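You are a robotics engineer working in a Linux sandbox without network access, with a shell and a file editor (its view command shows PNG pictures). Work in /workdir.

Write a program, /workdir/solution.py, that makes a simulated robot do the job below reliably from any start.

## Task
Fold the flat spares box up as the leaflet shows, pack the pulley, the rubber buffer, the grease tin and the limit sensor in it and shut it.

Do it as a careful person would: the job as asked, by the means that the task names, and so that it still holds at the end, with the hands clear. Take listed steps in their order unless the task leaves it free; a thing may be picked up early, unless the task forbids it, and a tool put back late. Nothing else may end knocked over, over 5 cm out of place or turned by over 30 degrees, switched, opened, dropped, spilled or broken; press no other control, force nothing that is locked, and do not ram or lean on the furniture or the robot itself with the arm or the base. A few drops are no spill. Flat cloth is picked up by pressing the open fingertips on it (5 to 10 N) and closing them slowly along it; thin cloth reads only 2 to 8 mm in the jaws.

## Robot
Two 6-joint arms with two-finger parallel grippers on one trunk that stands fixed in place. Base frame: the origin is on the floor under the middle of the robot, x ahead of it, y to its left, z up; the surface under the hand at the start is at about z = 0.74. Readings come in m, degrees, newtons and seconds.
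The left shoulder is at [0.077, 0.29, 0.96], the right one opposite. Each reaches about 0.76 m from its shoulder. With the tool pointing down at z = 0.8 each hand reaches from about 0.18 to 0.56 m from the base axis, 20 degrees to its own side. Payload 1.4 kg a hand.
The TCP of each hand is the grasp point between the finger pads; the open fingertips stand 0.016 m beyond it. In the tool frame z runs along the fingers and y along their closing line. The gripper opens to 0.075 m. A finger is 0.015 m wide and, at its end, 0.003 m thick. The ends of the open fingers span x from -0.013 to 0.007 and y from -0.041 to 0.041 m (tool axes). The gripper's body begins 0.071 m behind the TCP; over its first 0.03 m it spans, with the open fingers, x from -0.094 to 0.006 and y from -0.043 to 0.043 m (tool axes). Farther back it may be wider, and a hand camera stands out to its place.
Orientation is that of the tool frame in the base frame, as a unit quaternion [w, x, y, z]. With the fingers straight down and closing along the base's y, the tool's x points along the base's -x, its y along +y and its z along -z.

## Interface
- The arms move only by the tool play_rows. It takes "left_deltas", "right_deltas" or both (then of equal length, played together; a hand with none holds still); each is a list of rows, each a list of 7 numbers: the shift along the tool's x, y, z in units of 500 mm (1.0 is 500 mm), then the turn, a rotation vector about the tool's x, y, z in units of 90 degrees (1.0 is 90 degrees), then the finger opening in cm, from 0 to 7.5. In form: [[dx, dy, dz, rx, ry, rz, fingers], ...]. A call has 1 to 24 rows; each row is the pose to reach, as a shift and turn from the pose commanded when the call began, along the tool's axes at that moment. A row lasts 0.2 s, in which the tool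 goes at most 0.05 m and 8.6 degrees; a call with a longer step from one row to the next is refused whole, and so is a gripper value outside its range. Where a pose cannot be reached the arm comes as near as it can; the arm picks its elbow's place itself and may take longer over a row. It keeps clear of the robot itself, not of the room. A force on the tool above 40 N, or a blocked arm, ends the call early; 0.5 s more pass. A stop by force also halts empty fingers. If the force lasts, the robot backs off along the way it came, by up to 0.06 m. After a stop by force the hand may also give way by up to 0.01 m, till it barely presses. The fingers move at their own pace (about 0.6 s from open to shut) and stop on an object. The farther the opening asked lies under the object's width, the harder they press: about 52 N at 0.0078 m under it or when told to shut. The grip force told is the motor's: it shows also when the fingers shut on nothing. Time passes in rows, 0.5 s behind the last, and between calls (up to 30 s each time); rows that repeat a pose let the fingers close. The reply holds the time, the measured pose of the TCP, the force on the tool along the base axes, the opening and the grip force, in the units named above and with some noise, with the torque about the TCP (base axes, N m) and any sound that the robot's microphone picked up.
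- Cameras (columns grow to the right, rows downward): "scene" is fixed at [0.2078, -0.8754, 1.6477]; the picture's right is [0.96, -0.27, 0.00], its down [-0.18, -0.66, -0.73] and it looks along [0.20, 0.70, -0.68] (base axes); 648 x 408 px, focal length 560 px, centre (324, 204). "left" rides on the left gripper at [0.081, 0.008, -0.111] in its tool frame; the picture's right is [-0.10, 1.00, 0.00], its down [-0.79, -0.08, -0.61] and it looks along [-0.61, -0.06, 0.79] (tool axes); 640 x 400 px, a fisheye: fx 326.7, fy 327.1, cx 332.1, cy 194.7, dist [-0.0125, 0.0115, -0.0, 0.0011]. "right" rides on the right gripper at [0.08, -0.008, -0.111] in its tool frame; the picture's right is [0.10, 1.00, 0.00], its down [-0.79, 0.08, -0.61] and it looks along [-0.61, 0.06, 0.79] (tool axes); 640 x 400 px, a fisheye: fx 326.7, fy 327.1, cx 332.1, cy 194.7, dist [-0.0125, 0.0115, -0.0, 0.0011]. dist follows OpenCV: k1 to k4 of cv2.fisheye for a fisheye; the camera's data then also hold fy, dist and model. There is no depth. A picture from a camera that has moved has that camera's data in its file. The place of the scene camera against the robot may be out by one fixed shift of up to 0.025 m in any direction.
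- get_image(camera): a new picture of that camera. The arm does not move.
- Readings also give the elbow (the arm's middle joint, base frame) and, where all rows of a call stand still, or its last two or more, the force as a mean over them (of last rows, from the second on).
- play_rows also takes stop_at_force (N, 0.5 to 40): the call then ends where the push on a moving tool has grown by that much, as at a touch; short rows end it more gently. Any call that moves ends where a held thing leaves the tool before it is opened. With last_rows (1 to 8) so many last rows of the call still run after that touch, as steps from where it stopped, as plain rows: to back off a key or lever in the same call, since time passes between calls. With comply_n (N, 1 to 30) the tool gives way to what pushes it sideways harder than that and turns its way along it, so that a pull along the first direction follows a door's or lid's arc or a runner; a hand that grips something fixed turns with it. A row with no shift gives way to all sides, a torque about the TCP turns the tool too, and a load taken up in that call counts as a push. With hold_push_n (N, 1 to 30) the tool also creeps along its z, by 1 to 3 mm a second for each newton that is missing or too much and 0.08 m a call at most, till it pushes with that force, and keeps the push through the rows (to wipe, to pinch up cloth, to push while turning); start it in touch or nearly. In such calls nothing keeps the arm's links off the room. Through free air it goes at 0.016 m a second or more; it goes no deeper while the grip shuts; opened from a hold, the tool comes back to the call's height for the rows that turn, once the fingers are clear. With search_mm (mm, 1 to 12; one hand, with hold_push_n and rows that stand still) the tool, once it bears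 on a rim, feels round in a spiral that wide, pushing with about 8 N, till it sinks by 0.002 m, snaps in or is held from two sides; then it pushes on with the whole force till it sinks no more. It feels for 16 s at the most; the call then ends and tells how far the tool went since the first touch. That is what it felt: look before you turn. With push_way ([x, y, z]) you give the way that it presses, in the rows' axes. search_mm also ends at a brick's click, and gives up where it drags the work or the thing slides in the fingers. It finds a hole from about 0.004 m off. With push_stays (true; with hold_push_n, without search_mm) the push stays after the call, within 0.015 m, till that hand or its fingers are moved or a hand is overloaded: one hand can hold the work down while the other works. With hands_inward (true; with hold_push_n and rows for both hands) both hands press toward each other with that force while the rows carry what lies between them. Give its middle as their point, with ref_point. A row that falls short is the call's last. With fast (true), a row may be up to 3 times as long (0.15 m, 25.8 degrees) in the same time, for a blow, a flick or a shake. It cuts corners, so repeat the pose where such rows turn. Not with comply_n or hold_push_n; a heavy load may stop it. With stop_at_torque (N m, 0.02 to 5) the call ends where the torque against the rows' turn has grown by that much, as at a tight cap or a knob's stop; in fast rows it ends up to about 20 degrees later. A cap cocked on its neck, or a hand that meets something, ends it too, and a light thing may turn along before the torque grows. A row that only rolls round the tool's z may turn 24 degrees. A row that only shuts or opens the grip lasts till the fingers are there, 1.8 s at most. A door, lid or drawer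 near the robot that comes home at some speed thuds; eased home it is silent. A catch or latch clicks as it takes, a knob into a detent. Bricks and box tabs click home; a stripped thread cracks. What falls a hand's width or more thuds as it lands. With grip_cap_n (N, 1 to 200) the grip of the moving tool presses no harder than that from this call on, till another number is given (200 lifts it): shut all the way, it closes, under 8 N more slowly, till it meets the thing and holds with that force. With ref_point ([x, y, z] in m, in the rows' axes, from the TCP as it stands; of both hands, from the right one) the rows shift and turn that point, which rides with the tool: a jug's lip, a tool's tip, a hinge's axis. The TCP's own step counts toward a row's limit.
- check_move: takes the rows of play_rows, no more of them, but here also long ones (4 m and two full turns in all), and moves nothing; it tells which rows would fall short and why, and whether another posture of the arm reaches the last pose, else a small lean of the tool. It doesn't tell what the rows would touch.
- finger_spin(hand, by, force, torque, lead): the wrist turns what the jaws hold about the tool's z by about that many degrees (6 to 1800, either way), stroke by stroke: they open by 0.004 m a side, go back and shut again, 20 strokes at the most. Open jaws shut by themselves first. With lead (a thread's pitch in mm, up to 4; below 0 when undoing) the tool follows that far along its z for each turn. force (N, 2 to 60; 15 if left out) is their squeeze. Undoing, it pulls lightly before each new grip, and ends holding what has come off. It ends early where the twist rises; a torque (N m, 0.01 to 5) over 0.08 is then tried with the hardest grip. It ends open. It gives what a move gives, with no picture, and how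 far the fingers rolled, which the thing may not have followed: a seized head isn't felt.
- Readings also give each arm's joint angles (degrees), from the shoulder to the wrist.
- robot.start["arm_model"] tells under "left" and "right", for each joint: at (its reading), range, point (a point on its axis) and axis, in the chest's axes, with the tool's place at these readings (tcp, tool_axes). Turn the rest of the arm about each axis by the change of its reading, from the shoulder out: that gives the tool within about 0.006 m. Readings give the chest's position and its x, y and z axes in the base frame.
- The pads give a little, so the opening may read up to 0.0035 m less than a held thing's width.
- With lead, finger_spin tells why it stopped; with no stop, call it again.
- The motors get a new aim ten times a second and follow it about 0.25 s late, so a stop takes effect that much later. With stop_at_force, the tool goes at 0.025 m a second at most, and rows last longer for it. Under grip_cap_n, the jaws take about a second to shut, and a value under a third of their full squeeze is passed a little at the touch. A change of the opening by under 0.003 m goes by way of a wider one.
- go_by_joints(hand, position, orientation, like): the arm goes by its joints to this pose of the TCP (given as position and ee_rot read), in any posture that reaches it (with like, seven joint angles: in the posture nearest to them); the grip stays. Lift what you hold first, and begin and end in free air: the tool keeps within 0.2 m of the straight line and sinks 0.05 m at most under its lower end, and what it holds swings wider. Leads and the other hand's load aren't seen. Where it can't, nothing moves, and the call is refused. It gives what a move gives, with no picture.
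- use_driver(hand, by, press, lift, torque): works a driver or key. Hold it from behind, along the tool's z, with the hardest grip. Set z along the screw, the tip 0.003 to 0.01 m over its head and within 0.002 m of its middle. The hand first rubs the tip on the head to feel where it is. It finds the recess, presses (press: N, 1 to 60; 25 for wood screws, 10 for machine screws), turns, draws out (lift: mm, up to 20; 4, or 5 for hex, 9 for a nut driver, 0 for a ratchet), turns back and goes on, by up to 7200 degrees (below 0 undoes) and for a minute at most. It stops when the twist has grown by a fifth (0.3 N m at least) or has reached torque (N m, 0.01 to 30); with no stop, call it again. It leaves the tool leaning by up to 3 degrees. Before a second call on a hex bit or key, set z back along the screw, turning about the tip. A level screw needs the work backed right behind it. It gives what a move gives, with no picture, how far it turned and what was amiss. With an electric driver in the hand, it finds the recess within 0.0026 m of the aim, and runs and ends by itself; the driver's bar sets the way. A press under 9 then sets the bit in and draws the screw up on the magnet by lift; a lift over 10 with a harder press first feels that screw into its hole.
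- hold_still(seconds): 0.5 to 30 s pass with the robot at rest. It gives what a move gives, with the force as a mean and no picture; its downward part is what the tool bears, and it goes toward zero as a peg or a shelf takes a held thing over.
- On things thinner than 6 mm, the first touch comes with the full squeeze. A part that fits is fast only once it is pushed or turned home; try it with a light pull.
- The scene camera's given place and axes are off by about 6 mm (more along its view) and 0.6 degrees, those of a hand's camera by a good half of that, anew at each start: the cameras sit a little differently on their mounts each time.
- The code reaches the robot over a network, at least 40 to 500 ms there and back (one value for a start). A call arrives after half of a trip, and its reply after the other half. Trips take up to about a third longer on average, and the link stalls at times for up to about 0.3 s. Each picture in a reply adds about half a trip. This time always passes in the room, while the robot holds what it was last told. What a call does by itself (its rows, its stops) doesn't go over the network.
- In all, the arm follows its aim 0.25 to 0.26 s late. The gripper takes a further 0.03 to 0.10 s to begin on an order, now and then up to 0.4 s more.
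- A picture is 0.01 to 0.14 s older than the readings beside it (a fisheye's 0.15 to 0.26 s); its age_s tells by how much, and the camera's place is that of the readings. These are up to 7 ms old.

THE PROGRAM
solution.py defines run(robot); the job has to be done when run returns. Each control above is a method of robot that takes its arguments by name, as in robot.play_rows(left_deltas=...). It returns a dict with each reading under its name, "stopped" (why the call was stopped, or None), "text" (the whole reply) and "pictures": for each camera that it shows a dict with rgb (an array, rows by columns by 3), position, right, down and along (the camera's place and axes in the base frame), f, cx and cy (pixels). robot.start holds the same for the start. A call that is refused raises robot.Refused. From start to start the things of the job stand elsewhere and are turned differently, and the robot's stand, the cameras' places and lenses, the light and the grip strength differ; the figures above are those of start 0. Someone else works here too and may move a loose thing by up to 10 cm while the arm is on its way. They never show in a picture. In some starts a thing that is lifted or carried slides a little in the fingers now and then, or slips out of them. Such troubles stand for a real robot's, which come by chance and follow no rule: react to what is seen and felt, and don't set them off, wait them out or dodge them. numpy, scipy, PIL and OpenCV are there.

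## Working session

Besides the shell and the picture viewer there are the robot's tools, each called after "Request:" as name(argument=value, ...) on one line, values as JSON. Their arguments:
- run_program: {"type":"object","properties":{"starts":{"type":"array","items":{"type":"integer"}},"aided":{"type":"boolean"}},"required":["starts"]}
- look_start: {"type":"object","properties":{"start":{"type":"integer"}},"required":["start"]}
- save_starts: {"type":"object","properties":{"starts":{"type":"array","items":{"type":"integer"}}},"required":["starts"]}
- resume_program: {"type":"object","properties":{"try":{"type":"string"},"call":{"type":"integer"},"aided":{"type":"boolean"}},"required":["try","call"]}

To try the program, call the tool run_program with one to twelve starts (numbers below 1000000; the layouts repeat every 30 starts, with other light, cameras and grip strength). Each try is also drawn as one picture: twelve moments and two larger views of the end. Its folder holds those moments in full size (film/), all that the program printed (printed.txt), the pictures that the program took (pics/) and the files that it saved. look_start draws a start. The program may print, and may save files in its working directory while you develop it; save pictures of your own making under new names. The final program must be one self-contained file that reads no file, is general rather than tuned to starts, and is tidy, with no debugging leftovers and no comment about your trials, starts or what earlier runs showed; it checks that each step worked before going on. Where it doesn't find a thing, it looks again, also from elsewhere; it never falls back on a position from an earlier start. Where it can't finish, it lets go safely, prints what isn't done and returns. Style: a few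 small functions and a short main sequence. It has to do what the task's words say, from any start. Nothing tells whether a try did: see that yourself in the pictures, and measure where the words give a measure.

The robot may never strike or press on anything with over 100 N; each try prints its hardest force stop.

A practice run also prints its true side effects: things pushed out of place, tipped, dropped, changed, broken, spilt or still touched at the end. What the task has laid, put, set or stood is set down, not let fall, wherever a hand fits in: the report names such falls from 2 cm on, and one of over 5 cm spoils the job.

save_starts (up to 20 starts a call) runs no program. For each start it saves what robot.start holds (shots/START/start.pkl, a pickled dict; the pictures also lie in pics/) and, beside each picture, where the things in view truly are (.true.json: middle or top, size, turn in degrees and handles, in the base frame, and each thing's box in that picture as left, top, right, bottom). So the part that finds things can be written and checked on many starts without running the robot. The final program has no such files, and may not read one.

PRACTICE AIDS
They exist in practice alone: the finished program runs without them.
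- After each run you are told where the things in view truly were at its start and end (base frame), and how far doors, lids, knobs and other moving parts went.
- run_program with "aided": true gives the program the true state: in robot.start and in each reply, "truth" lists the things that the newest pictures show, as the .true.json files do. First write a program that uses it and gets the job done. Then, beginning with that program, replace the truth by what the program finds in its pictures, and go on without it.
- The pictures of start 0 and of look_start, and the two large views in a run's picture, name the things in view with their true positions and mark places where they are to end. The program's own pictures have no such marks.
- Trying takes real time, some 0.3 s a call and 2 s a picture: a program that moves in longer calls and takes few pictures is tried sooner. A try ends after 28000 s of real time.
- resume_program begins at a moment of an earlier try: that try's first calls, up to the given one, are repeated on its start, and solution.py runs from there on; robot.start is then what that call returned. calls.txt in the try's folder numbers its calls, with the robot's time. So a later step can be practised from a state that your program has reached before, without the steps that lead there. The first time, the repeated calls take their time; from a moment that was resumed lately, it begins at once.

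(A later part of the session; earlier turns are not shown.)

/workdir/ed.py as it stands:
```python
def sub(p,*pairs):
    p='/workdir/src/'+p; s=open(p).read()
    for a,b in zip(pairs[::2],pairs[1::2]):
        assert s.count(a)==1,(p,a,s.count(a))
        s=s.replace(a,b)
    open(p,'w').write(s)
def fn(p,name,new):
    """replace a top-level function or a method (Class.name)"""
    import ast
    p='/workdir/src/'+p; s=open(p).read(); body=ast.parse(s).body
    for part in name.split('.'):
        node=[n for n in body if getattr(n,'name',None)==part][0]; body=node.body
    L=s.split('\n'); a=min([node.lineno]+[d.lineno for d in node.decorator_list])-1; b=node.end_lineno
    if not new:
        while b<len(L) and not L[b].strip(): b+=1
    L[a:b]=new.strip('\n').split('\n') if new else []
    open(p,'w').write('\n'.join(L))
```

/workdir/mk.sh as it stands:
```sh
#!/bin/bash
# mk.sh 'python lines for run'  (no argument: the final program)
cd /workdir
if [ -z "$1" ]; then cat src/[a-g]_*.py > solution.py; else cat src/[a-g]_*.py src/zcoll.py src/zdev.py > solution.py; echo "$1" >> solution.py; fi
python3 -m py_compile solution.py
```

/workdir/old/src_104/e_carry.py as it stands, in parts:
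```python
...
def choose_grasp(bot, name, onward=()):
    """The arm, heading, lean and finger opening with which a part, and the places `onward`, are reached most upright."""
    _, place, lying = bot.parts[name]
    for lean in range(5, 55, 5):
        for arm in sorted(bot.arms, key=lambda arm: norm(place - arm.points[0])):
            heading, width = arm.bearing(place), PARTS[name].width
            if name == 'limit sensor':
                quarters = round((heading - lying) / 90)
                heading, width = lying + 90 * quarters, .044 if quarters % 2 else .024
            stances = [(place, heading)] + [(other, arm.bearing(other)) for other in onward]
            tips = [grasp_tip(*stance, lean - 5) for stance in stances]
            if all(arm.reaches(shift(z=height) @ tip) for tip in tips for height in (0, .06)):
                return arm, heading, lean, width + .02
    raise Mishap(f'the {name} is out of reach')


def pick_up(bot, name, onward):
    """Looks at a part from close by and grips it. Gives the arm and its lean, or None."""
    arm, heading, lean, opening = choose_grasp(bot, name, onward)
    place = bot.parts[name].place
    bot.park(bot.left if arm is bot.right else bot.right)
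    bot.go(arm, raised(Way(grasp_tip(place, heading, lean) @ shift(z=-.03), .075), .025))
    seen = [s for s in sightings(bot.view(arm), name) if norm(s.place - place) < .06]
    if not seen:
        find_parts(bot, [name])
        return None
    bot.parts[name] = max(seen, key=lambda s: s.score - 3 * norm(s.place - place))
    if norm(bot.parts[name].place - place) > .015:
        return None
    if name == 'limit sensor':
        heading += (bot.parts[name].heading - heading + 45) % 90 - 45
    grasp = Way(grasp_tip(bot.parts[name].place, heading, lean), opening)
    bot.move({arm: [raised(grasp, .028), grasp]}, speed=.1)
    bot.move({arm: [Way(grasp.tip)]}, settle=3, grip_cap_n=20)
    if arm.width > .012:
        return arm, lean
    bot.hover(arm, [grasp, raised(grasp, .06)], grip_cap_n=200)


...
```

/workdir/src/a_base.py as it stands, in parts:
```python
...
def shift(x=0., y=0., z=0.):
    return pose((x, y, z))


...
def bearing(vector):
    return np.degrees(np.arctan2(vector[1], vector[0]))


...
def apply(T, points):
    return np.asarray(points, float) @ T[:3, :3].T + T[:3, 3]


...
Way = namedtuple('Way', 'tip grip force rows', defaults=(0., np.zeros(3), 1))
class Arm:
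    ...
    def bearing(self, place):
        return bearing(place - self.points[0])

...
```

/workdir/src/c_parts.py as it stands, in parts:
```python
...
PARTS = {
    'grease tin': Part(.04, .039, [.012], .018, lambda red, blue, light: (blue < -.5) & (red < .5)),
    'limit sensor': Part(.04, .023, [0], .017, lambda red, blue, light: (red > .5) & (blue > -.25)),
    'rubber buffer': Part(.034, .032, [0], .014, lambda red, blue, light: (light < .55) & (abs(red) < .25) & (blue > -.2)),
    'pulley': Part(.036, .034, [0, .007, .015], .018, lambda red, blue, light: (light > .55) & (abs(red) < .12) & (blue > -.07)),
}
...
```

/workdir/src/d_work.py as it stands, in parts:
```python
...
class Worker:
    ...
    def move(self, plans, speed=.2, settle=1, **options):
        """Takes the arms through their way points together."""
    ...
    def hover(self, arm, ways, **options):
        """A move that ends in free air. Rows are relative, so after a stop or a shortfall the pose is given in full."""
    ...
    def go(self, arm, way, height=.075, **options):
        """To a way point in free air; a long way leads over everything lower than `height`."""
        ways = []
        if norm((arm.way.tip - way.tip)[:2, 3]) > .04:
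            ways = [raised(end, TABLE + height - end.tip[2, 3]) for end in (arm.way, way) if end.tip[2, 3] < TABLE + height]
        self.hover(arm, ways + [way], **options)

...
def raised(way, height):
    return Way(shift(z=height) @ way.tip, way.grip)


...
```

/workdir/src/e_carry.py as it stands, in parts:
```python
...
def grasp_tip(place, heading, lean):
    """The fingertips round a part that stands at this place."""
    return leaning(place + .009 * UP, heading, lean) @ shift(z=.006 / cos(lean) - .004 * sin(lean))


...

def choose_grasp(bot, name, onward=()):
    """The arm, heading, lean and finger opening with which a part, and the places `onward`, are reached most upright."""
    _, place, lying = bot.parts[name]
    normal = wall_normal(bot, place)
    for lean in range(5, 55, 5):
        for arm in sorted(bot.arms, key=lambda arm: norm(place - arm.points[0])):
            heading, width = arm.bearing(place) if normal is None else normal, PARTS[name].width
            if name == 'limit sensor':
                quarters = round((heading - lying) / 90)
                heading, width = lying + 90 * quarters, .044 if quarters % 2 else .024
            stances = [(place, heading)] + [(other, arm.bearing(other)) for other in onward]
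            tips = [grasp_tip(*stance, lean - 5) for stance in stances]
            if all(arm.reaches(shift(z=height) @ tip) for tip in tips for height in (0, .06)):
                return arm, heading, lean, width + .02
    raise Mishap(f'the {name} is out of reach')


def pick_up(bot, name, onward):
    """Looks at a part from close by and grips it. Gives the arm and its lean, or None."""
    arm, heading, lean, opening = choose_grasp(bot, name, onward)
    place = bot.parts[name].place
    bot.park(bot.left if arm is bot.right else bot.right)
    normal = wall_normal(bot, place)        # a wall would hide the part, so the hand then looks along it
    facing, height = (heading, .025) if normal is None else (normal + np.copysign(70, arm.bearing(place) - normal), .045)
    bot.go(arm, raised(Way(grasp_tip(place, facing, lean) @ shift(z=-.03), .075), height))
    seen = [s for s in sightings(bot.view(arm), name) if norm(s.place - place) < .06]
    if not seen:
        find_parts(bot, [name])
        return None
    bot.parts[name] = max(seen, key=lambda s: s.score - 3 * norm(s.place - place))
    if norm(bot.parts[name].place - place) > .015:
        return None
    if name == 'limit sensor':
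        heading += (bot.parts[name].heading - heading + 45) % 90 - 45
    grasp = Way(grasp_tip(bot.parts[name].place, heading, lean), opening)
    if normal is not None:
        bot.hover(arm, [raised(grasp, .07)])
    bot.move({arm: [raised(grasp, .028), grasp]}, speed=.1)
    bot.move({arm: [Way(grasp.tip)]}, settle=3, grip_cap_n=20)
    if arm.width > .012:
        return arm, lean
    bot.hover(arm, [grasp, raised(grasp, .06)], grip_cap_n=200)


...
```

Request:
resume_program(try="103_start130", call=256, aided=true)

```text
start 130: the program ran to its end; ended at 577 s after 104 calls; force stops 0; side effects: none; picture: runs/107_start130/film.png
truly, at the start (base frame, m): flat spares box middle [0.342, 0.135, 0.741], turned -168.0 degrees; pulley middle [0.595, 0.299, 0.749], turned -13.0 degrees; flat spares box inside top [0.342, 0.133, 0.743], turned -168.0 degrees; rubber buffer middle [0.538, 0.063, 0.749], turned 164.0 degrees; grease tin middle [0.586, -0.035, 0.749], turned -167.0 degrees; limit sensor middle [0.593, -0.137, 0.748], turned -88.0 degrees; flat spares box front wall middle [0.32, 0.233, 0.741], turned to -0.0 degrees (shut 90.0, open 0.0); flat spares box wall top middle [0.314, 0.259, 0.741], turned to -0.0 degrees (shut 90.0, open 0.0); flat spares box left front ear middle [0.412, 0.255, 0.741], turned to -0.0 degrees (shut 90.0, open 0.0); flat spares box inner wall middle [0.309, 0.285, 0.741], turned to 0.0 degrees (shut 90.0, open 0.0); flat spares box left side middle [0.435, 0.155, 0.741], turned to -0.0 degrees (shut 90.0, open 0.0); orange t-shirt middle [0.46, -0.608, 0.766], its own corners (two of the hem, then the upper outer ends) [[0.405, -0.631, 0.746], [0.431, -0.584, 0.742], [0.469, -0.641, 0.741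], [0.459, -0.462, 0.747]], the middle of its top edge [0.5, -0.57, 0.742], 20% lying open; white guide roller middle [0.375, 0.39, 0.746], turned -90.0 degrees; flat spares box right front ear middle [0.227, 0.215, 0.741], turned to -0.0 degrees (shut 90.0, open 0.0); white guide roller middle [0.45, 0.39, 0.746], turned -90.0 degrees; flat spares box right side middle [0.249, 0.114, 0.741], turned to -0.0 degrees (shut 90.0, open 0.0)
truly, at the end (base frame, m): flat spares box middle [0.324, 0.006, 0.742], turned -180.0 degrees; pulley middle [0.353, 0.157, 0.749], turned -41.0 degrees; flat spares box inside top [0.324, 0.005, 0.743], turned -180.0 degrees; rubber buffer middle [0.538, 0.063, 0.749], turned 164.0 degrees; grease tin middle [0.421, 0.011, 0.749], turned -123.0 degrees; limit sensor middle [0.593, -0.137, 0.748], turned -88.0 degrees; flat spares box lid flap middle [0.326, -0.271, 0.757], turned to 56.9 degrees (shut 90.0, open 0.0); flat spares box right lid wing middle [0.259, -0.193, 0.759], turned to 91.3 degrees (shut 90.0, open 0.0); flat spares box left lid wing middle [0.392, -0.192, 0.759], turned to 91.5 degrees (shut 90.0, open 0.0); flat spares box lid middle [0.326, -0.189, 0.741], turned to 0.0 degrees (shut 90.0, open 0.0); flat spares box wall top middle [0.324, 0.08, 0.789], turned to 82.5 degrees (shut 90.0, open 0.0); flat spares box front wall middle [0.324, 0.083, 0.765], turned to 89.4 degrees (shut 90.0, open 0.0); flat spares box right front ear middle [0.281, 0.079, 0.766], turned to 89.6 degrees (shut 90.0, open 0.0); flat spares box inner wall middle [0.324, 0.076, 0.766], turned to 96.6 degrees (shut 90.0, open 0.0); flat spares box right back ear middle [0.28, -0.067, 0.765], turned to 90.3 degrees (shut 90.0, open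 0.0); flat spares box back wall middle [0.325, -0.094, 0.742], turned to -0.0 degrees (shut 90.0, open 0.0)
truly, parts that move: flat spares box front wall turns from 90 (shut) to 0 (open) degrees: -0 at the start, -0 to 89.4 on the way, 89.4 at the end; flat spares box wall top turns from 90 (shut) to 0 (open) degrees: -0 at the start, -0 to 82.5 on the way, 82.5 at the end; flat spares box left front ear turns from 90 (shut) to 0 (open) degrees: -0 at the start, -0 to 89.6 on the way, 89.6 at the end; flat spares box inner wall turns from 90 (shut) to 0 (open) degrees: 0 at the start, 0 to 96.6 on the way, 96.6 at the end; flat spares box left side turns from 90 (shut) to 0 (open) degrees: -0 at the start, -0 to 89 on the way, 89 at the end; flat spares box right front ear turns from 90 (shut) to 0 (open) degrees: -0 at the start, -0 to 89.6 on the way, 89.6 at the end; flat spares box right side turns from 90 (shut) to 0 (open) degrees: -0 at the start, -0 to 89 on the way, 89 at the end; flat spares box left back ear turns from 90 (shut) to 0 (open) degrees: 90.9 at the start, 90.9 to 90.9 on the way, 90.9 at the end
```

```bash
cd /workdir; cat runs/107_start130/out.txt | cut -c1-260; grep pick_up runs/107_start130/det.txt | tail -22 | cut -c1-170
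```

```text
258 inspect l 0.95 d[-1 -1 0]   
263 pick grease tin right lean35 w39.7 err [2 2]
271 pick grease tin left lean15 w39.7 err [0 -7]
279 pick pulley left lean20 w32.4 err [5 -7]
284   ! pick_up right hand out of reach, approached as far as the arm can: row 11 (row 11: the arm would meet the other arm; short by 0.014 m and 2.0 degrees)
286   ! refused go_by_joints it found no way there; nothing moved
288   ! pick_up right hand out of reach, approached as far as the arm can: row 1 (row 1: the arm would meet the other arm; short by 0.011 m and 1.0 degrees)
289   ! pick_up right hand out of reach, approached as far as the arm can: row 1 (row 1: the arm would meet the other arm; short by 0.017 m and 0.0 degrees)
292   ! pick_up right hand out of reach, approached as far as the arm can: row 3 (row 3: the arm would meet the other arm; short by 0.03 m and 0.0 degrees)
294   ! refused go_by_joints it found no way there; nothing moved
294 pick pulley None err [2 4]
295   ! look_around right hand out of reach, approached as far as the arm can: row 1 (row 1: the arm would meet the other arm; short by 0.031 m and 2.0 degrees)
296   ! look_around left hand out of reach, approached as far as the arm can: row 1 (row 1: the arm would meet the other arm; short by 0.023 m and 1.0 degrees)
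296   ! look_around right hand out of reach, approached as far as the arm can: row 1 (row 1: the arm would meet the other arm; short by 0.021 m and 0.0 degrees)
296   ! look_around stopped in row 1 (left hand): the arm was blocked (arm near the other arm); the commanded pose is now the measured one
296 MISHAP a move was stopped
297   ! let_go the right forearm leant on something, up to 20 N
298   ! let_go the right forearm leant on something, up to 7 N
299   ! let_go the right forearm leant on something, up to 17 N
300   ! refused go_by_joints it found no way there; nothing moved
301   ~ gap 3 finger/body
302   ! resync right
311 recover True [0.93, 0.99, 0.76, 0.93, 0.95, 0.89]  [1 -4 0]
313   ! resync left
314 inspect l 0.94 d[0 -0 1]  e[1 -4 -0] 
320 pick grease tin left lean15 w39.6 err [-2 -9]
328 pick grease tin left lean15 w39.7 err [-1 -8]
336 pick pulley left lean5 w32.4 err [1 -7]
341   ! pick_up right hand out of reach, approached as far as the arm can: row 11 (row 11: the arm would meet the other arm; short by 0.015 m and 2.0 degrees)
343   ! refused go_by_joints it found no way there; nothing moved
345   ! pick_up right hand out of reach, approached as far as the arm can: row 1 (row 1: the arm would meet the other arm; short by 0.007 m and 1.0 degrees)
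346   ! pick_up right hand out of reach, approached as far as the arm can: row 1 (row 1: the arm would meet the other arm; short by 0.017 m and 1.0 degrees)
349   ! pick_up right hand out of reach, approached as far as the arm can: row 2 (row 2: the arm would meet the other arm; short by 0.006 m and 0.0 degrees)
350   ! pick_up right hand out of reach, approached as far as the arm can: row 1 (row 1: the arm would meet the other arm; short by 0.03 m and 0.0 degrees)
352   ! refused go_by_joints it found no way there; nothing moved
352 pick pulley None err [2 5]
353   ! look_around right hand out of reach, approached as far as the arm can: row 1 (row 1: the arm would meet the other arm; short by 0.032 m and 1.0 degrees)
354   ! look_around left hand out of reach, approached as far as the arm can: row 1 (row 1: the arm would meet the other arm; short by 0.022 m and 1.0 degrees)
354   ! look_around right hand out of reach, approached as far as the arm can: row 1 (row 1: the arm would meet the other arm; short by 0.024 m and 0.0 degrees)
354   ! look_around the right forearm leant on something, up to 4 N
354   ! look_around stopped in row 1 (left hand): the arm was blocked (arm near the other arm); the commanded pose is now the measured one
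354 MISHAP a move was stopped
354 UNFINISHED a move was stopped
355   ! let_go the right forearm leant on something, up to 17 N
356   ! let_go the right forearm leant on something, up to 6 N
357   ! let_go the right forearm leant on something, up to 14 N
358   ! refused go_by_joints it found no way there; nothing moved
359   ~ gap 3 finger/body
360   ! resync right
316 pick_up | L [92 7 78] lag[0 0 -0] w75.0 F[-8 7 0] want[0 0 0] | r [-14 -243 201] lag[0 -0 -1] w74.8 F[5 1 -0] want[0 0 0]
318 pick_up | L [95 0 74] lag[-1 0 0] w58.6 F[-2 2 -0] want[0 0 0] | r [-14 -243 201] lag[0 -0 -1] w74.8 F[3 1 0] want[0 0 0]
319 pick_up | L [94 1 5] lag[-1 -1 -1] w58.6 F[0 0 3] want[0 0 0] | r [-15 -243 201] lag[1 -0 -1] w74.8 F[4 2 1] want[0 0 0]
320 pick_up | L [95 1 5] lag[-1 -0 -1] w39.6 F[-1 1 3] want[0 0 0] | r [-15 -243 200] lag[1 -0 -0] w74.8 F[3 1 0] want[0 0 0]
324 pick_up | l [150 -2 38] lag[1 1 0] w49.1 F[-1 -0 -3] want[0 0 0] | R [-15 -243 200] lag[1 -0 -0] w74.8 F[3 1 0] want[0 0 0]
325 pick_up | L [144 2 57] lag[1 1 1] w75.0 F[9 -6 -2] want[0 0 0] | r [-15 -243 200] lag[1 -0 -0] w74.8 F[3 0 0] want[0 0 0]
327 pick_up | L [148 -3 5] lag[1 1 -1] w59.4 F[-0 2 2] want[0 0 0] | r [-15 -243 200] lag[1 -0 -0] w74.8 F[3 1 0] want[0 0 0]
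328 pick_up | L [149 -4 5] lag[1 2 -1] w39.7 F[-1 1 3] want[0 0 0] | r [-15 -243 200] lag[1 -0 -0] w74.8 F[2 1 -0] want[0 0 0]
332 pick_up | l [98 1 37] lag[-1 -1 1] w50.2 F[2 -1 -3] want[0 0 0] | R [-15 -243 200] lag[1 -0 -0] w74.8 F[1 1 -0] want[0 0 0]
333 pick_up | L [23 158 58] lag[2 0 1] w75.0 F[-4 1 1] want[0 0 0] | r [-15 -243 200] lag[1 -0 -0] w74.8 F[1 1 0] want[0 0 0]
335 pick_up | L [27 152 4] lag[1 1 -0] w54.5 F[-0 1 2] want[0 0 0] | r [-15 -243 200] lag[1 -0 -0] w74.8 F[1 1 -0] want[0 0 0]
336 pick_up | L [27 151 3] lag[1 2 0] w32.4 F[-0 1 2] want[0 0 0] | r [-15 -243 201] lag[1 -0 -1] w74.8 F[1 1 -0] want[0 0 0]
340 pick_up | L [-11 235 199] lag[-1 1 1] w41.9 F[0 -0 -3] want[0 0 0] | r [-15 -243 201] lag[1 -0 -1] w74.8 F[0 1 1] want[0 0 0]
341   ! pick_up right hand out of reach, approached as far as the arm can: row 11 (row 11: the arm would meet the other arm; short by 0.015 m and 2.0 degrees)
342 pick_up | l [-11 235 200] lag[-0 1 -0] w41.9 F[-1 0 -3] want[0 0 0] | R [21 126 62] lag[3 15 -5] w74.8 F[-2 -2 3] want[0 0 0]
345   ! pick_up right hand out of reach, approached as far as the arm can: row 1 (row 1: the arm would meet the other arm; short by 0.007 m and 1.0 degrees)
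346   ! pick_up right hand out of reach, approached as far as the arm can: row 1 (row 1: the arm would meet the other arm; short by 0.017 m and 1.0 degrees)
347 pick_up | l [-11 235 200] lag[-1 1 -0] w41.9 F[0 0 -2] want[0 0 0] | R [24 132 28] lag[8 30 -24] w53.8 F[0 0 4] want[0 0 0]
348 pick_up | l [-11 235 201] lag[-1 1 -1] w41.9 F[1 0 -1] want[0 0 0] | R [26 135 28] lag[6 28 -23] w0.0 F[-2 -2 1] want[0 0 0]
349   ! pick_up right hand out of reach, approached as far as the arm can: row 2 (row 2: the arm would meet the other arm; short by 0.006 m and 0.0 degrees)
350   ! pick_up right hand out of reach, approached as far as the arm can: row 1 (row 1: the arm would meet the other arm; short by 0.03 m and 0.0 degrees)
351 pick_up | l [-11 235 201] lag[-1 1 -1] w41.9 F[1 0 -1] want[0 0 0] | R [26 133 50] lag[6 29 14] w53.9 F[2 3 -4] want[0 0 0]
```

```bash
cd /workdir && cp old/src_104/e_carry.py src/e_carry.py && cat > /tmp/x.py <<'EOF'
from ed import *
sub('e_carry.py', '''def choose_grasp(''', '''def behind_box(bot, place):
    """Whether a place lies hard by the far side of the folded box. The hand then looks and closes along that wall."""
    x, y, _ = apply(inv(bot.box.pose), place)
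    return bool(bot.tracker.fast) and .075 < x < .11 and abs(y) < .1


def choose_grasp(''',
'''            heading, width = arm.bearing(place), PARTS[name].width
''', '''            heading, width = bot.box['heading'] if behind_box(bot, place) else arm.bearing(place), PARTS[name].width
''',
'''    bot.go(arm, raised(Way(grasp_tip(place, heading, lean) @ shift(z=-.03), .075), .025))
''', '''    facing, height = (bot.box['heading'] - 70 * arm.side, .045) if behind_box(bot, place) else (heading, .025)
    bot.go(arm, raised(Way(grasp_tip(place, facing, lean) @ shift(z=-.03), .075), height))
''',
'''    bot.move({arm: [raised(grasp, .028), grasp]}, speed=.1)
''', '''    if behind_box(bot, place):
        bot.hover(arm, [raised(grasp, .07)])
    bot.move({arm: [raised(grasp, .028), grasp]}, speed=.1)
''')
EOF
PYTHONPATH=. python3 /tmp/x.py; ./mk.sh 'def plant(bot,name,x,y,heading=None):
    spot=apply(bot.box.pose,(x,y,0)); old=Arm.bearing
    if heading is not None: Arm.bearing=lambda s,p: bot.box["heading"]+heading if p is spot else old(s,p)
    try: carry(bot,name,spot)
    finally: Arm.bearing=old
def planting(bot):
    inspect(bot,bot.left,.07)
    plant(bot,"grease tin",.15,-.04); plant(bot,"grease tin",.096,-.04,0); plant(bot,"rubber buffer",.15,.04); plant(bot,"rubber buffer",.093,.04,0)
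    find_parts(bot,["grease tin","rubber buffer"])
    c=D.truth["flat spares box"]["centre"]
    P("true",{k:(np.array(D.truth[k]["centre"])-c)*1000 for k in PARTS})
    P({k:(apply(inv(bot.box.pose),v.place)*1000,round(float(v.score),2)) for k,v in bot.parts.items()})
def run(robot): D.tries=2; dev(robot,[planting,pack],resume=(103,"square_back_ears"))'
```

```text
(no output)
```

Request:
resume_program(try="103_start130", call=256, aided=true)

```text
start 130: the program ran to its end; ended at 573 s after 97 calls; force stops 0; side effects: none; picture: runs/108_start130/film.png
truly, at the start (base frame, m): flat spares box middle [0.342, 0.135, 0.741], turned -168.0 degrees; pulley middle [0.595, 0.299, 0.749], turned -13.0 degrees; flat spares box inside top [0.342, 0.133, 0.743], turned -168.0 degrees; rubber buffer middle [0.538, 0.063, 0.749], turned 164.0 degrees; grease tin middle [0.586, -0.035, 0.749], turned -167.0 degrees; limit sensor middle [0.593, -0.137, 0.748], turned -88.0 degrees; flat spares box front wall middle [0.32, 0.233, 0.741], turned to -0.0 degrees (shut 90.0, open 0.0); flat spares box wall top middle [0.314, 0.259, 0.741], turned to -0.0 degrees (shut 90.0, open 0.0); flat spares box left front ear middle [0.412, 0.255, 0.741], turned to -0.0 degrees (shut 90.0, open 0.0); flat spares box inner wall middle [0.309, 0.285, 0.741], turned to 0.0 degrees (shut 90.0, open 0.0); flat spares box left side middle [0.435, 0.155, 0.741], turned to -0.0 degrees (shut 90.0, open 0.0); orange t-shirt middle [0.46, -0.608, 0.766], its own corners (two of the hem, then the upper outer ends) [[0.405, -0.631, 0.746], [0.431, -0.584, 0.742], [0.469, -0.641, 0.741], [0.459, -0.462, 0.747]], the middle of its top edge [0.5, -0.57, 0.742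], 20% lying open; white guide roller middle [0.375, 0.39, 0.746], turned -90.0 degrees; flat spares box right front ear middle [0.227, 0.215, 0.741], turned to -0.0 degrees (shut 90.0, open 0.0); white guide roller middle [0.45, 0.39, 0.746], turned -90.0 degrees; flat spares box right side middle [0.249, 0.114, 0.741], turned to -0.0 degrees (shut 90.0, open 0.0)
truly, at the end (base frame, m): flat spares box middle [0.326, 0.006, 0.741], turned -180.0 degrees; pulley middle [0.347, 0.036, 0.752], turned -12.0 degrees; flat spares box inside top [0.326, 0.005, 0.743], turned -180.0 degrees; rubber buffer middle [0.308, 0.032, 0.752], turned -170.0 degrees; grease tin middle [0.305, -0.02, 0.752], turned 165.0 degrees; limit sensor middle [0.347, -0.018, 0.751], turned -91.0 degrees; flat spares box lid flap middle [0.327, -0.271, 0.757], turned to 56.9 degrees (shut 90.0, open 0.0); flat spares box right lid wing middle [0.26, -0.192, 0.759], turned to 91.3 degrees (shut 90.0, open 0.0); flat spares box left lid wing middle [0.393, -0.192, 0.759], turned to 91.5 degrees (shut 90.0, open 0.0); flat spares box lid middle [0.326, -0.189, 0.741], turned to -0.0 degrees (shut 90.0, open 0.0); flat spares box wall top middle [0.326, 0.08, 0.789], turned to 82.5 degrees (shut 90.0, open 0.0); flat spares box front wall middle [0.326, 0.083, 0.765], turned to 89.4 degrees (shut 90.0, open 0.0); flat spares box right front ear middle [0.284, 0.08, 0.766], turned to 89.6 degrees (shut 90.0, open 0.0); flat spares box inner wall middle [0.326, 0.076, 0.766], turned to 96.6 degrees (shut 90.0, open 0.0); flat spares box right back ear middle [0.281, -0.067, 0.765], turned to 90.3 degrees (shut 90.0, open 0.0); flat spares box back wall middle [0.326, -0.094, 0.741], turned to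 0.0 degrees (shut 90.0, open 0.0)
truly, parts that move: flat spares box front wall turns from 90 (shut) to 0 (open) degrees: -0 at the start, -0 to 89.4 on the way, 89.4 at the end; flat spares box wall top turns from 90 (shut) to 0 (open) degrees: -0 at the start, -0 to 82.5 on the way, 82.5 at the end; flat spares box left front ear turns from 90 (shut) to 0 (open) degrees: -0 at the start, -0 to 89.6 on the way, 89.6 at the end; flat spares box inner wall turns from 90 (shut) to 0 (open) degrees: 0 at the start, 0 to 96.6 on the way, 96.6 at the end; flat spares box left side turns from 90 (shut) to 0 (open) degrees: -0 at the start, -0 to 89 on the way, 89 at the end; flat spares box right front ear turns from 90 (shut) to 0 (open) degrees: -0 at the start, -0 to 89.6 on the way, 89.6 at the end; flat spares box right side turns from 90 (shut) to 0 (open) degrees: -0 at the start, -0 to 89 on the way, 89 at the end; flat spares box left back ear turns from 90 (shut) to 0 (open) degrees: 90.9 at the start, 90.9 to 90.9 on the way, 90.9 at the end
```

```bash
cd /workdir; cat runs/108_start130/out.txt | cut -c1-260; ./mk.sh; diff solution.py old/solution_104.py
```

```text
258 inspect l 0.96 d[0 -2 0]   
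263 pick grease tin right lean35 w39.6 err [3 2]
271 pick grease tin right lean10 w39.7 err [-2 -5]
279 pick rubber buffer left lean20 w32.7 err [-0 -8]
287 pick rubber buffer left lean10 w33.0 err [-4 -3]
311 true {'grease tin': array([98, -43, 8]), 'limit sensor': array([267, -143, 7]), 'rubber buffer': array([95, 46, 8]), 'pulley': array([269, 293, 8])}
311 {'grease tin': (array([103, -48, 0]), 0.48), 'limit sensor': (array([273, -137, 0]), 0.51), 'rubber buffer': (array([97, 47, 0]), 0.46), 'pulley': (array([271, 295, 0]), 0.29)}
311 == SAVE planting [331 6 -0] cpu 6
316 pick limit sensor right lean30 w43.3 err [4 -1]
318 carry r 0.97 d[-2 -2 -2]   
325 pick pulley left lean20 w32.4 err [5 -5]
327 carry l 0.97 d[-2 3 -1]  e[-1 -4 0] 
335 pick grease tin right lean5 w39.7 err [-1 -3]
337 carry r 0.97 d[-1 -4 0]   
345 pick rubber buffer left lean5 w33.0 err [-3 -6]
347 carry l 0.98 d[-1 5 -1] flap=50(57) e[2 -5 0] 
349 == SAVE pack [336 3 1] cpu 8
349 DONE
808,809c808
< CLOSER_VIEWPOINTS = [(.42, .13, .15, 0, 6), (.44, .3, .15, 0, 10), (.53, .14, .15, 0, 28), (.54, .28, .15, 0, 30),
<                      (.46, .16, .14, -65, 5)]
---
> CLOSER_VIEWPOINTS = [(.42, .13, .15, 0, 6), (.44, .3, .15, 0, 10), (.53, .14, .15, 0, 28), (.54, .28, .15, 0, 30)]
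871,876d869
< def behind_box(bot, place):
<     """Whether a place lies hard by the far side of the folded box. The hand then looks and closes along that wall."""
<     x, y, _ = apply(inv(bot.box.pose), place)
<     return bool(bot.tracker.fast) and .075 < x < .11 and abs(y) < .1
< 
< 
882c875
<             heading, width = bot.box['heading'] if behind_box(bot, place) else arm.bearing(place), PARTS[name].width
---
>             heading, width = arm.bearing(place), PARTS[name].width
898,899c891
<     facing, height = (bot.box['heading'] - 70 * arm.side, .045) if behind_box(bot, place) else (heading, .025)
<     bot.go(arm, raised(Way(grasp_tip(place, facing, lean) @ shift(z=-.03), .075), height))
---
>     bot.go(arm, raised(Way(grasp_tip(place, heading, lean) @ shift(z=-.03), .075), .025))
910,911d901
<     if behind_box(bot, place):
<         bot.hover(arm, [raised(grasp, .07)])
```

Request:
run_program(starts=[168,169,170,171,172,173,174,175,176,177,178,195])

```text
start 168: the program ran to its end; ended at 582 s after 327 calls; force stops 0; side effects: none; picture: runs/109_start168/film.png
truly, at the start (base frame, m): flat spares box middle [0.36, 0.019, 0.741], turned -175.0 degrees; pulley middle [0.601, 0.005, 0.749], turned 83.0 degrees; flat spares box inside top [0.36, 0.018, 0.743], turned -175.0 degrees; rubber buffer middle [0.531, 0.125, 0.749], turned -149.0 degrees; grease tin middle [0.634, 0.217, 0.749], turned -13.0 degrees; limit sensor middle [0.568, -0.074, 0.748], turned 68.0 degrees; flat spares box right back ear middle [0.274, -0.088, 0.741], turned to 0.0 degrees (shut 90.0, open 0.0); flat spares box back wall middle [0.369, -0.081, 0.741], turned to -0.0 degrees (shut 90.0, open 0.0); flat spares box right side middle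 [0.265, 0.011, 0.741], turned to -0.0 degrees (shut 90.0, open 0.0); flat spares box right lid wing middle [0.292, -0.185, 0.741], turned to 0.0 degrees (shut 90.0, open 0.0); flat spares box lid middle [0.377, -0.175, 0.741], turned to 0.0 degrees (shut 90.0, open 0.0); flat spares box left back ear middle [0.463, -0.072, 0.741], turned to 0.0 degrees (shut 90.0, open 0.0); flat spares box left lid wing middle [0.462, -0.171, 0.741], turned to 0.0 degrees (shut 90.0, open 0.0); flat spares box left side middle [0.455, 0.028, 0.741], turned to -0.0 degrees (shut 90.0, open 0.0); flat spares box right front ear middle [0.257, 0.113, 0.741], turned to -0.0 degrees (shut 90.0, open 0.0); flat spares box inner wall middle [0.347, 0.173, 0.741], turned to 0.0 degrees (shut 90.0, open 0.0)
truly, at the end (base frame, m): flat spares box middle [0.324, 0.014, 0.741], turned -178.0 degrees; flat spares box inside top [0.324, 0.012, 0.743], turned -178.0 degrees; flat spares box wall top middle [0.322, 0.088, 0.789], turned to 90.1 degrees (shut 90.0, open 0.0); flat spares box front wall middle [0.322, 0.091, 0.765], turned to 89.4 degrees (shut 90.0, open 0.0); flat spares box right front ear middle [0.28, 0.086, 0.765], turned to 89.6 degrees (shut 90.0, open 0.0); flat spares box inner wall middle [0.322, 0.084, 0.765], turned to 89.0 degrees (shut 90.0, open 0.0); flat spares box lid flap middle [0.322, 0.079, 0.766], turned to 85.7 degrees (shut 90.0, open 0.0); orange bridge bar middle [0.35, 0.38, 0.744], turned 0.0 degrees; flat spares box back wall middle [0.327, -0.063, 0.765], turned to 87.4 degrees (shut 90.0, open 0.0); white guide roller middle [0.425, 0.34, 0.746], turned -90.0 degrees; flat spares box lid middle [0.325, 0.007, 0.787], turned to 94.0 degrees (shut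 90.0, open 0.0); brass spacer middle [0.425, 0.415, 0.746], turned -90.0 degrees; white guide roller middle [0.5, 0.34, 0.746], turned -90.0 degrees; flat spares box right side middle [0.253, 0.012, 0.765], turned to 89.4 degrees (shut 90.0, open 0.0); flat spares box right lid wing middle [0.258, 0.008, 0.769], turned to 91.0 degrees (shut 90.0, open 0.0); flat spares box left side middle [0.396, 0.016, 0.765], turned to 89.4 degrees (shut 90.0, open 0.0)
truly, parts that move: flat spares box right back ear turns from 90 (shut) to 0 (open) degrees: 0 at the start, -17.4 to 172 on the way, 89.5 at the end; flat spares box back wall turns from 90 (shut) to 0 (open) degrees: -0 at the start, -2.2 to 90.6 on the way, 87.4 at the end; flat spares box right side turns from 90 (shut) to 0 (open) degrees: -0 at the start, -0 to 143 on the way, 89.4 at the end; flat spares box right lid wing turns from 90 (shut) to 0 (open) degrees: 0 at the start, 0 to 172 on the way, 91 at the end; flat spares box lid turns from 90 (shut) to 0 (open) degrees: 0 at the start, -0.5 to 94 on the way, 94 at the end; flat spares box left back ear turns from 90 (shut) to 0 (open) degrees: 0 at the start, -16.5 to 172 on the way, 89.5 at the end; flat spares box left lid wing turns from 90 (shut) to 0 (open) degrees: 0 at the start, 0 to 172 on the way, 91.5 at the end; flat spares box left side turns from 90 (shut) to 0 (open) degrees: -0 at the start, -0 to 142.5 on the way, 89.4 at the end

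start 169: the program ran to its end; ended at 639 s after 382 calls; force stops 0; side effects: none; picture: runs/109_start169/film.png
truly, at the start (base frame, m): flat spares box middle [0.412, 0.008, 0.741], turned 147.0 degrees; pulley middle [0.624, -0.038, 0.749], turned -108.0 degrees; flat spares box inside top [0.412, 0.006, 0.743], turned 147.0 degrees; rubber buffer middle [0.634, 0.118, 0.749], turned 70.0 degrees; grease tin middle [0.672, -0.112, 0.749], turned 23.0 degrees; limit sensor middle [0.538, -0.208, 0.748], turned 42.0 degrees; flat spares box right side middle [0.332, 0.059, 0.741], turned to -0.0 degrees (shut 90.0, open 0.0); flat spares box right front ear middle [0.388, 0.145, 0.741], turned to -0.0 degrees (shut 90.0, open 0.0); flat spares box right back ear middle [0.279, -0.025, 0.741], turned to 0.0 degrees (shut 90.0, open 0.0); flat spares box front wall middle [0.467, 0.092, 0.741], turned to -0.0 degrees (shut 90.0, open 0.0); flat spares box wall top middle [0.481, 0.115, 0.741], turned to -0.0 degrees (shut 90.0, open 0.0); flat spares box inner wall middle [0.496, 0.137, 0.741], turned to -0.0 degrees (shut 90.0, open 0.0); flat spares box back wall middle [0.358, -0.077, 0.741], turned to -0.0 degrees (shut 90.0, open 0.0); flat spares box lid middle [0.307, -0.157, 0.741], turned to -0.0 degrees (shut 90.0, open 0.0); flat spares box right lid wing middle [0.234, -0.113, 0.741], turned to 0.0 degrees (shut 90.0, open 0.0); flat spares box lid flap middle [0.258, -0.233, 0.741], turned to 0.0 degrees (shut 90.0, open 0.0)
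truly, at the end (base frame, m): flat spares box middle [0.358, 0.005, 0.741], turned 179.0 degrees; flat spares box inside top [0.358, 0.003, 0.743], turned 179.0 degrees; flat spares box wall top middle [0.36, 0.078, 0.789], turned to 90.3 degrees (shut 90.0, open 0.0); orange bridge bar middle [0.4, 0.33, 0.744], turned 0.0 degrees; flat spares box front wall middle [0.36, 0.082, 0.765], turned to 89.4 degrees (shut 90.0, open 0.0); flat spares box inner wall middle [0.36, 0.074, 0.765], turned to 88.8 degrees (shut 90.0, open 0.0); flat spares box lid flap middle [0.36, 0.07, 0.767], turned to 86.1 degrees (shut 90.0, open 0.0); white guide roller middle [0.475, 0.29, 0.746], turned -90.0 degrees; flat spares box back wall middle [0.357, -0.073, 0.765], turned to 87.4 degrees (shut 90.0, open 0.0); brass spacer middle [0.475, 0.365, 0.746], turned -90.0 degrees; flat spares box lid middle [0.358, -0.002, 0.787], turned to 93.6 degrees (shut 90.0, open 0.0); flat spares box right lid wing middle [0.292, 0.002, 0.769], turned to 91.1 degrees (shut 90.0, open 0.0); flat spares box right side middle [0.287, 0.006, 0.765], turned to 89.4 degrees (shut 90.0, open 0.0); white guide roller middle [0.55, 0.29, 0.746], turned -90.0 degrees; flat spares box left side middle [0.43, 0.003, 0.765], turned to 89.4 degrees (shut 90.0, open 0.0); brass spacer middle [0.55, 0.365, 0.746], turned -90.0 degrees
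truly, parts that move: flat spares box right side turns from 90 (shut) to 0 (open) degrees: -0 at the start, -0 to 143 on the way, 89.4 at the end; flat spares box right front ear turns from 90 (shut) to 0 (open) degrees: -0 at the start, -17.5 to 136.9 on the way, 89.6 at the end; flat spares box right back ear turns from 90 (shut) to 0 (open) degrees: 0 at the start, -17.5 to 172 on the way, 89.4 at the end; flat spares box front wall turns from 90 (shut) to 0 (open) degrees: -0 at the start, -0.2 to 92.3 on the way, 89.4 at the end; flat spares box wall top turns from 90 (shut) to 0 (open) degrees: -0 at the start, -0.4 to 97.6 on the way, 90.3 at the end; flat spares box inner wall turns from 90 (shut) to 0 (open) degrees: -0 at the start, -0.3 to 104 on the way, 88.8 at the end; flat spares box back wall turns from 90 (shut) to 0 (open) degrees: -0 at the start, -2.8 to 90.6 on the way, 87.4 at the end; flat spares box lid turns from 90 (shut) to 0 (open) degrees: -0 at the start, -0.4 to 93.6 on the way, 93.6 at the end

start 170: the program ran to its end; ended at 601 s after 348 calls; force stops 0; side effects: none; picture: runs/109_start170/film.png
truly, at the start (base frame, m): flat spares box middle [0.406, 0.11, 0.741], turned 164.0 degrees; pulley middle [0.555, 0.285, 0.749], turned 129.0 degrees; flat spares box inside top [0.405, 0.108, 0.743], turned 164.0 degrees; rubber buffer middle [0.641, -0.052, 0.749], turned -178.0 degrees; grease tin middle [0.572, -0.051, 0.749], turned 152.0 degrees; limit sensor middle [0.587, 0.051, 0.748], turned 65.0 degrees; flat spares box right front ear middle [0.342, 0.234, 0.741], turned to -0.0 degrees (shut 90.0, open 0.0); flat spares box lid middle [0.353, -0.078, 0.741], turned to 0.0 degrees (shut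 90.0, open 0.0); flat spares box lid flap middle [0.328, -0.165, 0.741], turned to 0.0 degrees (shut 90.0, open 0.0); flat spares box right lid wing middle [0.27, -0.058, 0.741], turned to 0.0 degrees (shut 90.0, open 0.0); flat spares box right side middle [0.314, 0.135, 0.741], turned to -0.0 degrees (shut 90.0, open 0.0); flat spares box front wall middle [0.433, 0.206, 0.741], turned to -0.0 degrees (shut 90.0, open 0.0); flat spares box left lid wing middle [0.434, -0.104, 0.741], turned to 0.0 degrees (shut 90.0, open 0.0); flat spares box wall top middle [0.44, 0.232, 0.741], turned to -0.0 degrees (shut 90.0, open 0.0); flat spares box inner wall middle [0.448, 0.257, 0.741], turned to 0.0 degrees (shut 90.0, open 0.0); flat spares box back wall middle [0.379, 0.013, 0.741], turned to -0.0 degrees (shut 90.0, open 0.0)
truly, at the end (base frame, m): flat spares box middle [0.339, 0.012, 0.741], turned -179.0 degrees; flat spares box inside top [0.339, 0.011, 0.743], turned -179.0 degrees; flat spares box wall top middle [0.338, 0.086, 0.789], turned to 86.3 degrees (shut 90.0, open 0.0); flat spares box front wall middle [0.338, 0.089, 0.765], turned to 89.4 degrees (shut 90.0, open 0.0); flat spares box right front ear middle [0.295, 0.085, 0.765], turned to 89.6 degrees (shut 90.0, open 0.0); flat spares box inner wall middle [0.338, 0.082, 0.766], turned to 92.8 degrees (shut 90.0, open 0.0); flat spares box lid flap middle [0.338, 0.078, 0.768], turned to 86.5 degrees (shut 90.0, open 0.0); flat spares box back wall middle [0.34, -0.065, 0.765], turned to 87.4 degrees (shut 90.0, open 0.0); flat spares box right back ear middle [0.294, -0.061, 0.765], turned to 89.9 degrees (shut 90.0, open 0.0); white guide roller middle [0.425, 0.39, 0.746], turned -90.0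 degrees; orange bridge bar middle [0.35, 0.43, 0.744], turned 0.0 degrees; flat spares box lid middle [0.339, 0.005, 0.788], turned to 93.1 degrees (shut 90.0, open 0.0); flat spares box right lid wing middle [0.272, 0.007, 0.77], turned to 91.3 degrees (shut 90.0, open 0.0); flat spares box right side middle [0.267, 0.012, 0.765], turned to 89.3 degrees (shut 90.0, open 0.0); flat spares box left side middle [0.411, 0.013, 0.765], turned to 89.3 degrees (shut 90.0, open 0.0); white guide roller middle [0.5, 0.39, 0.746], turned -90.0 degrees
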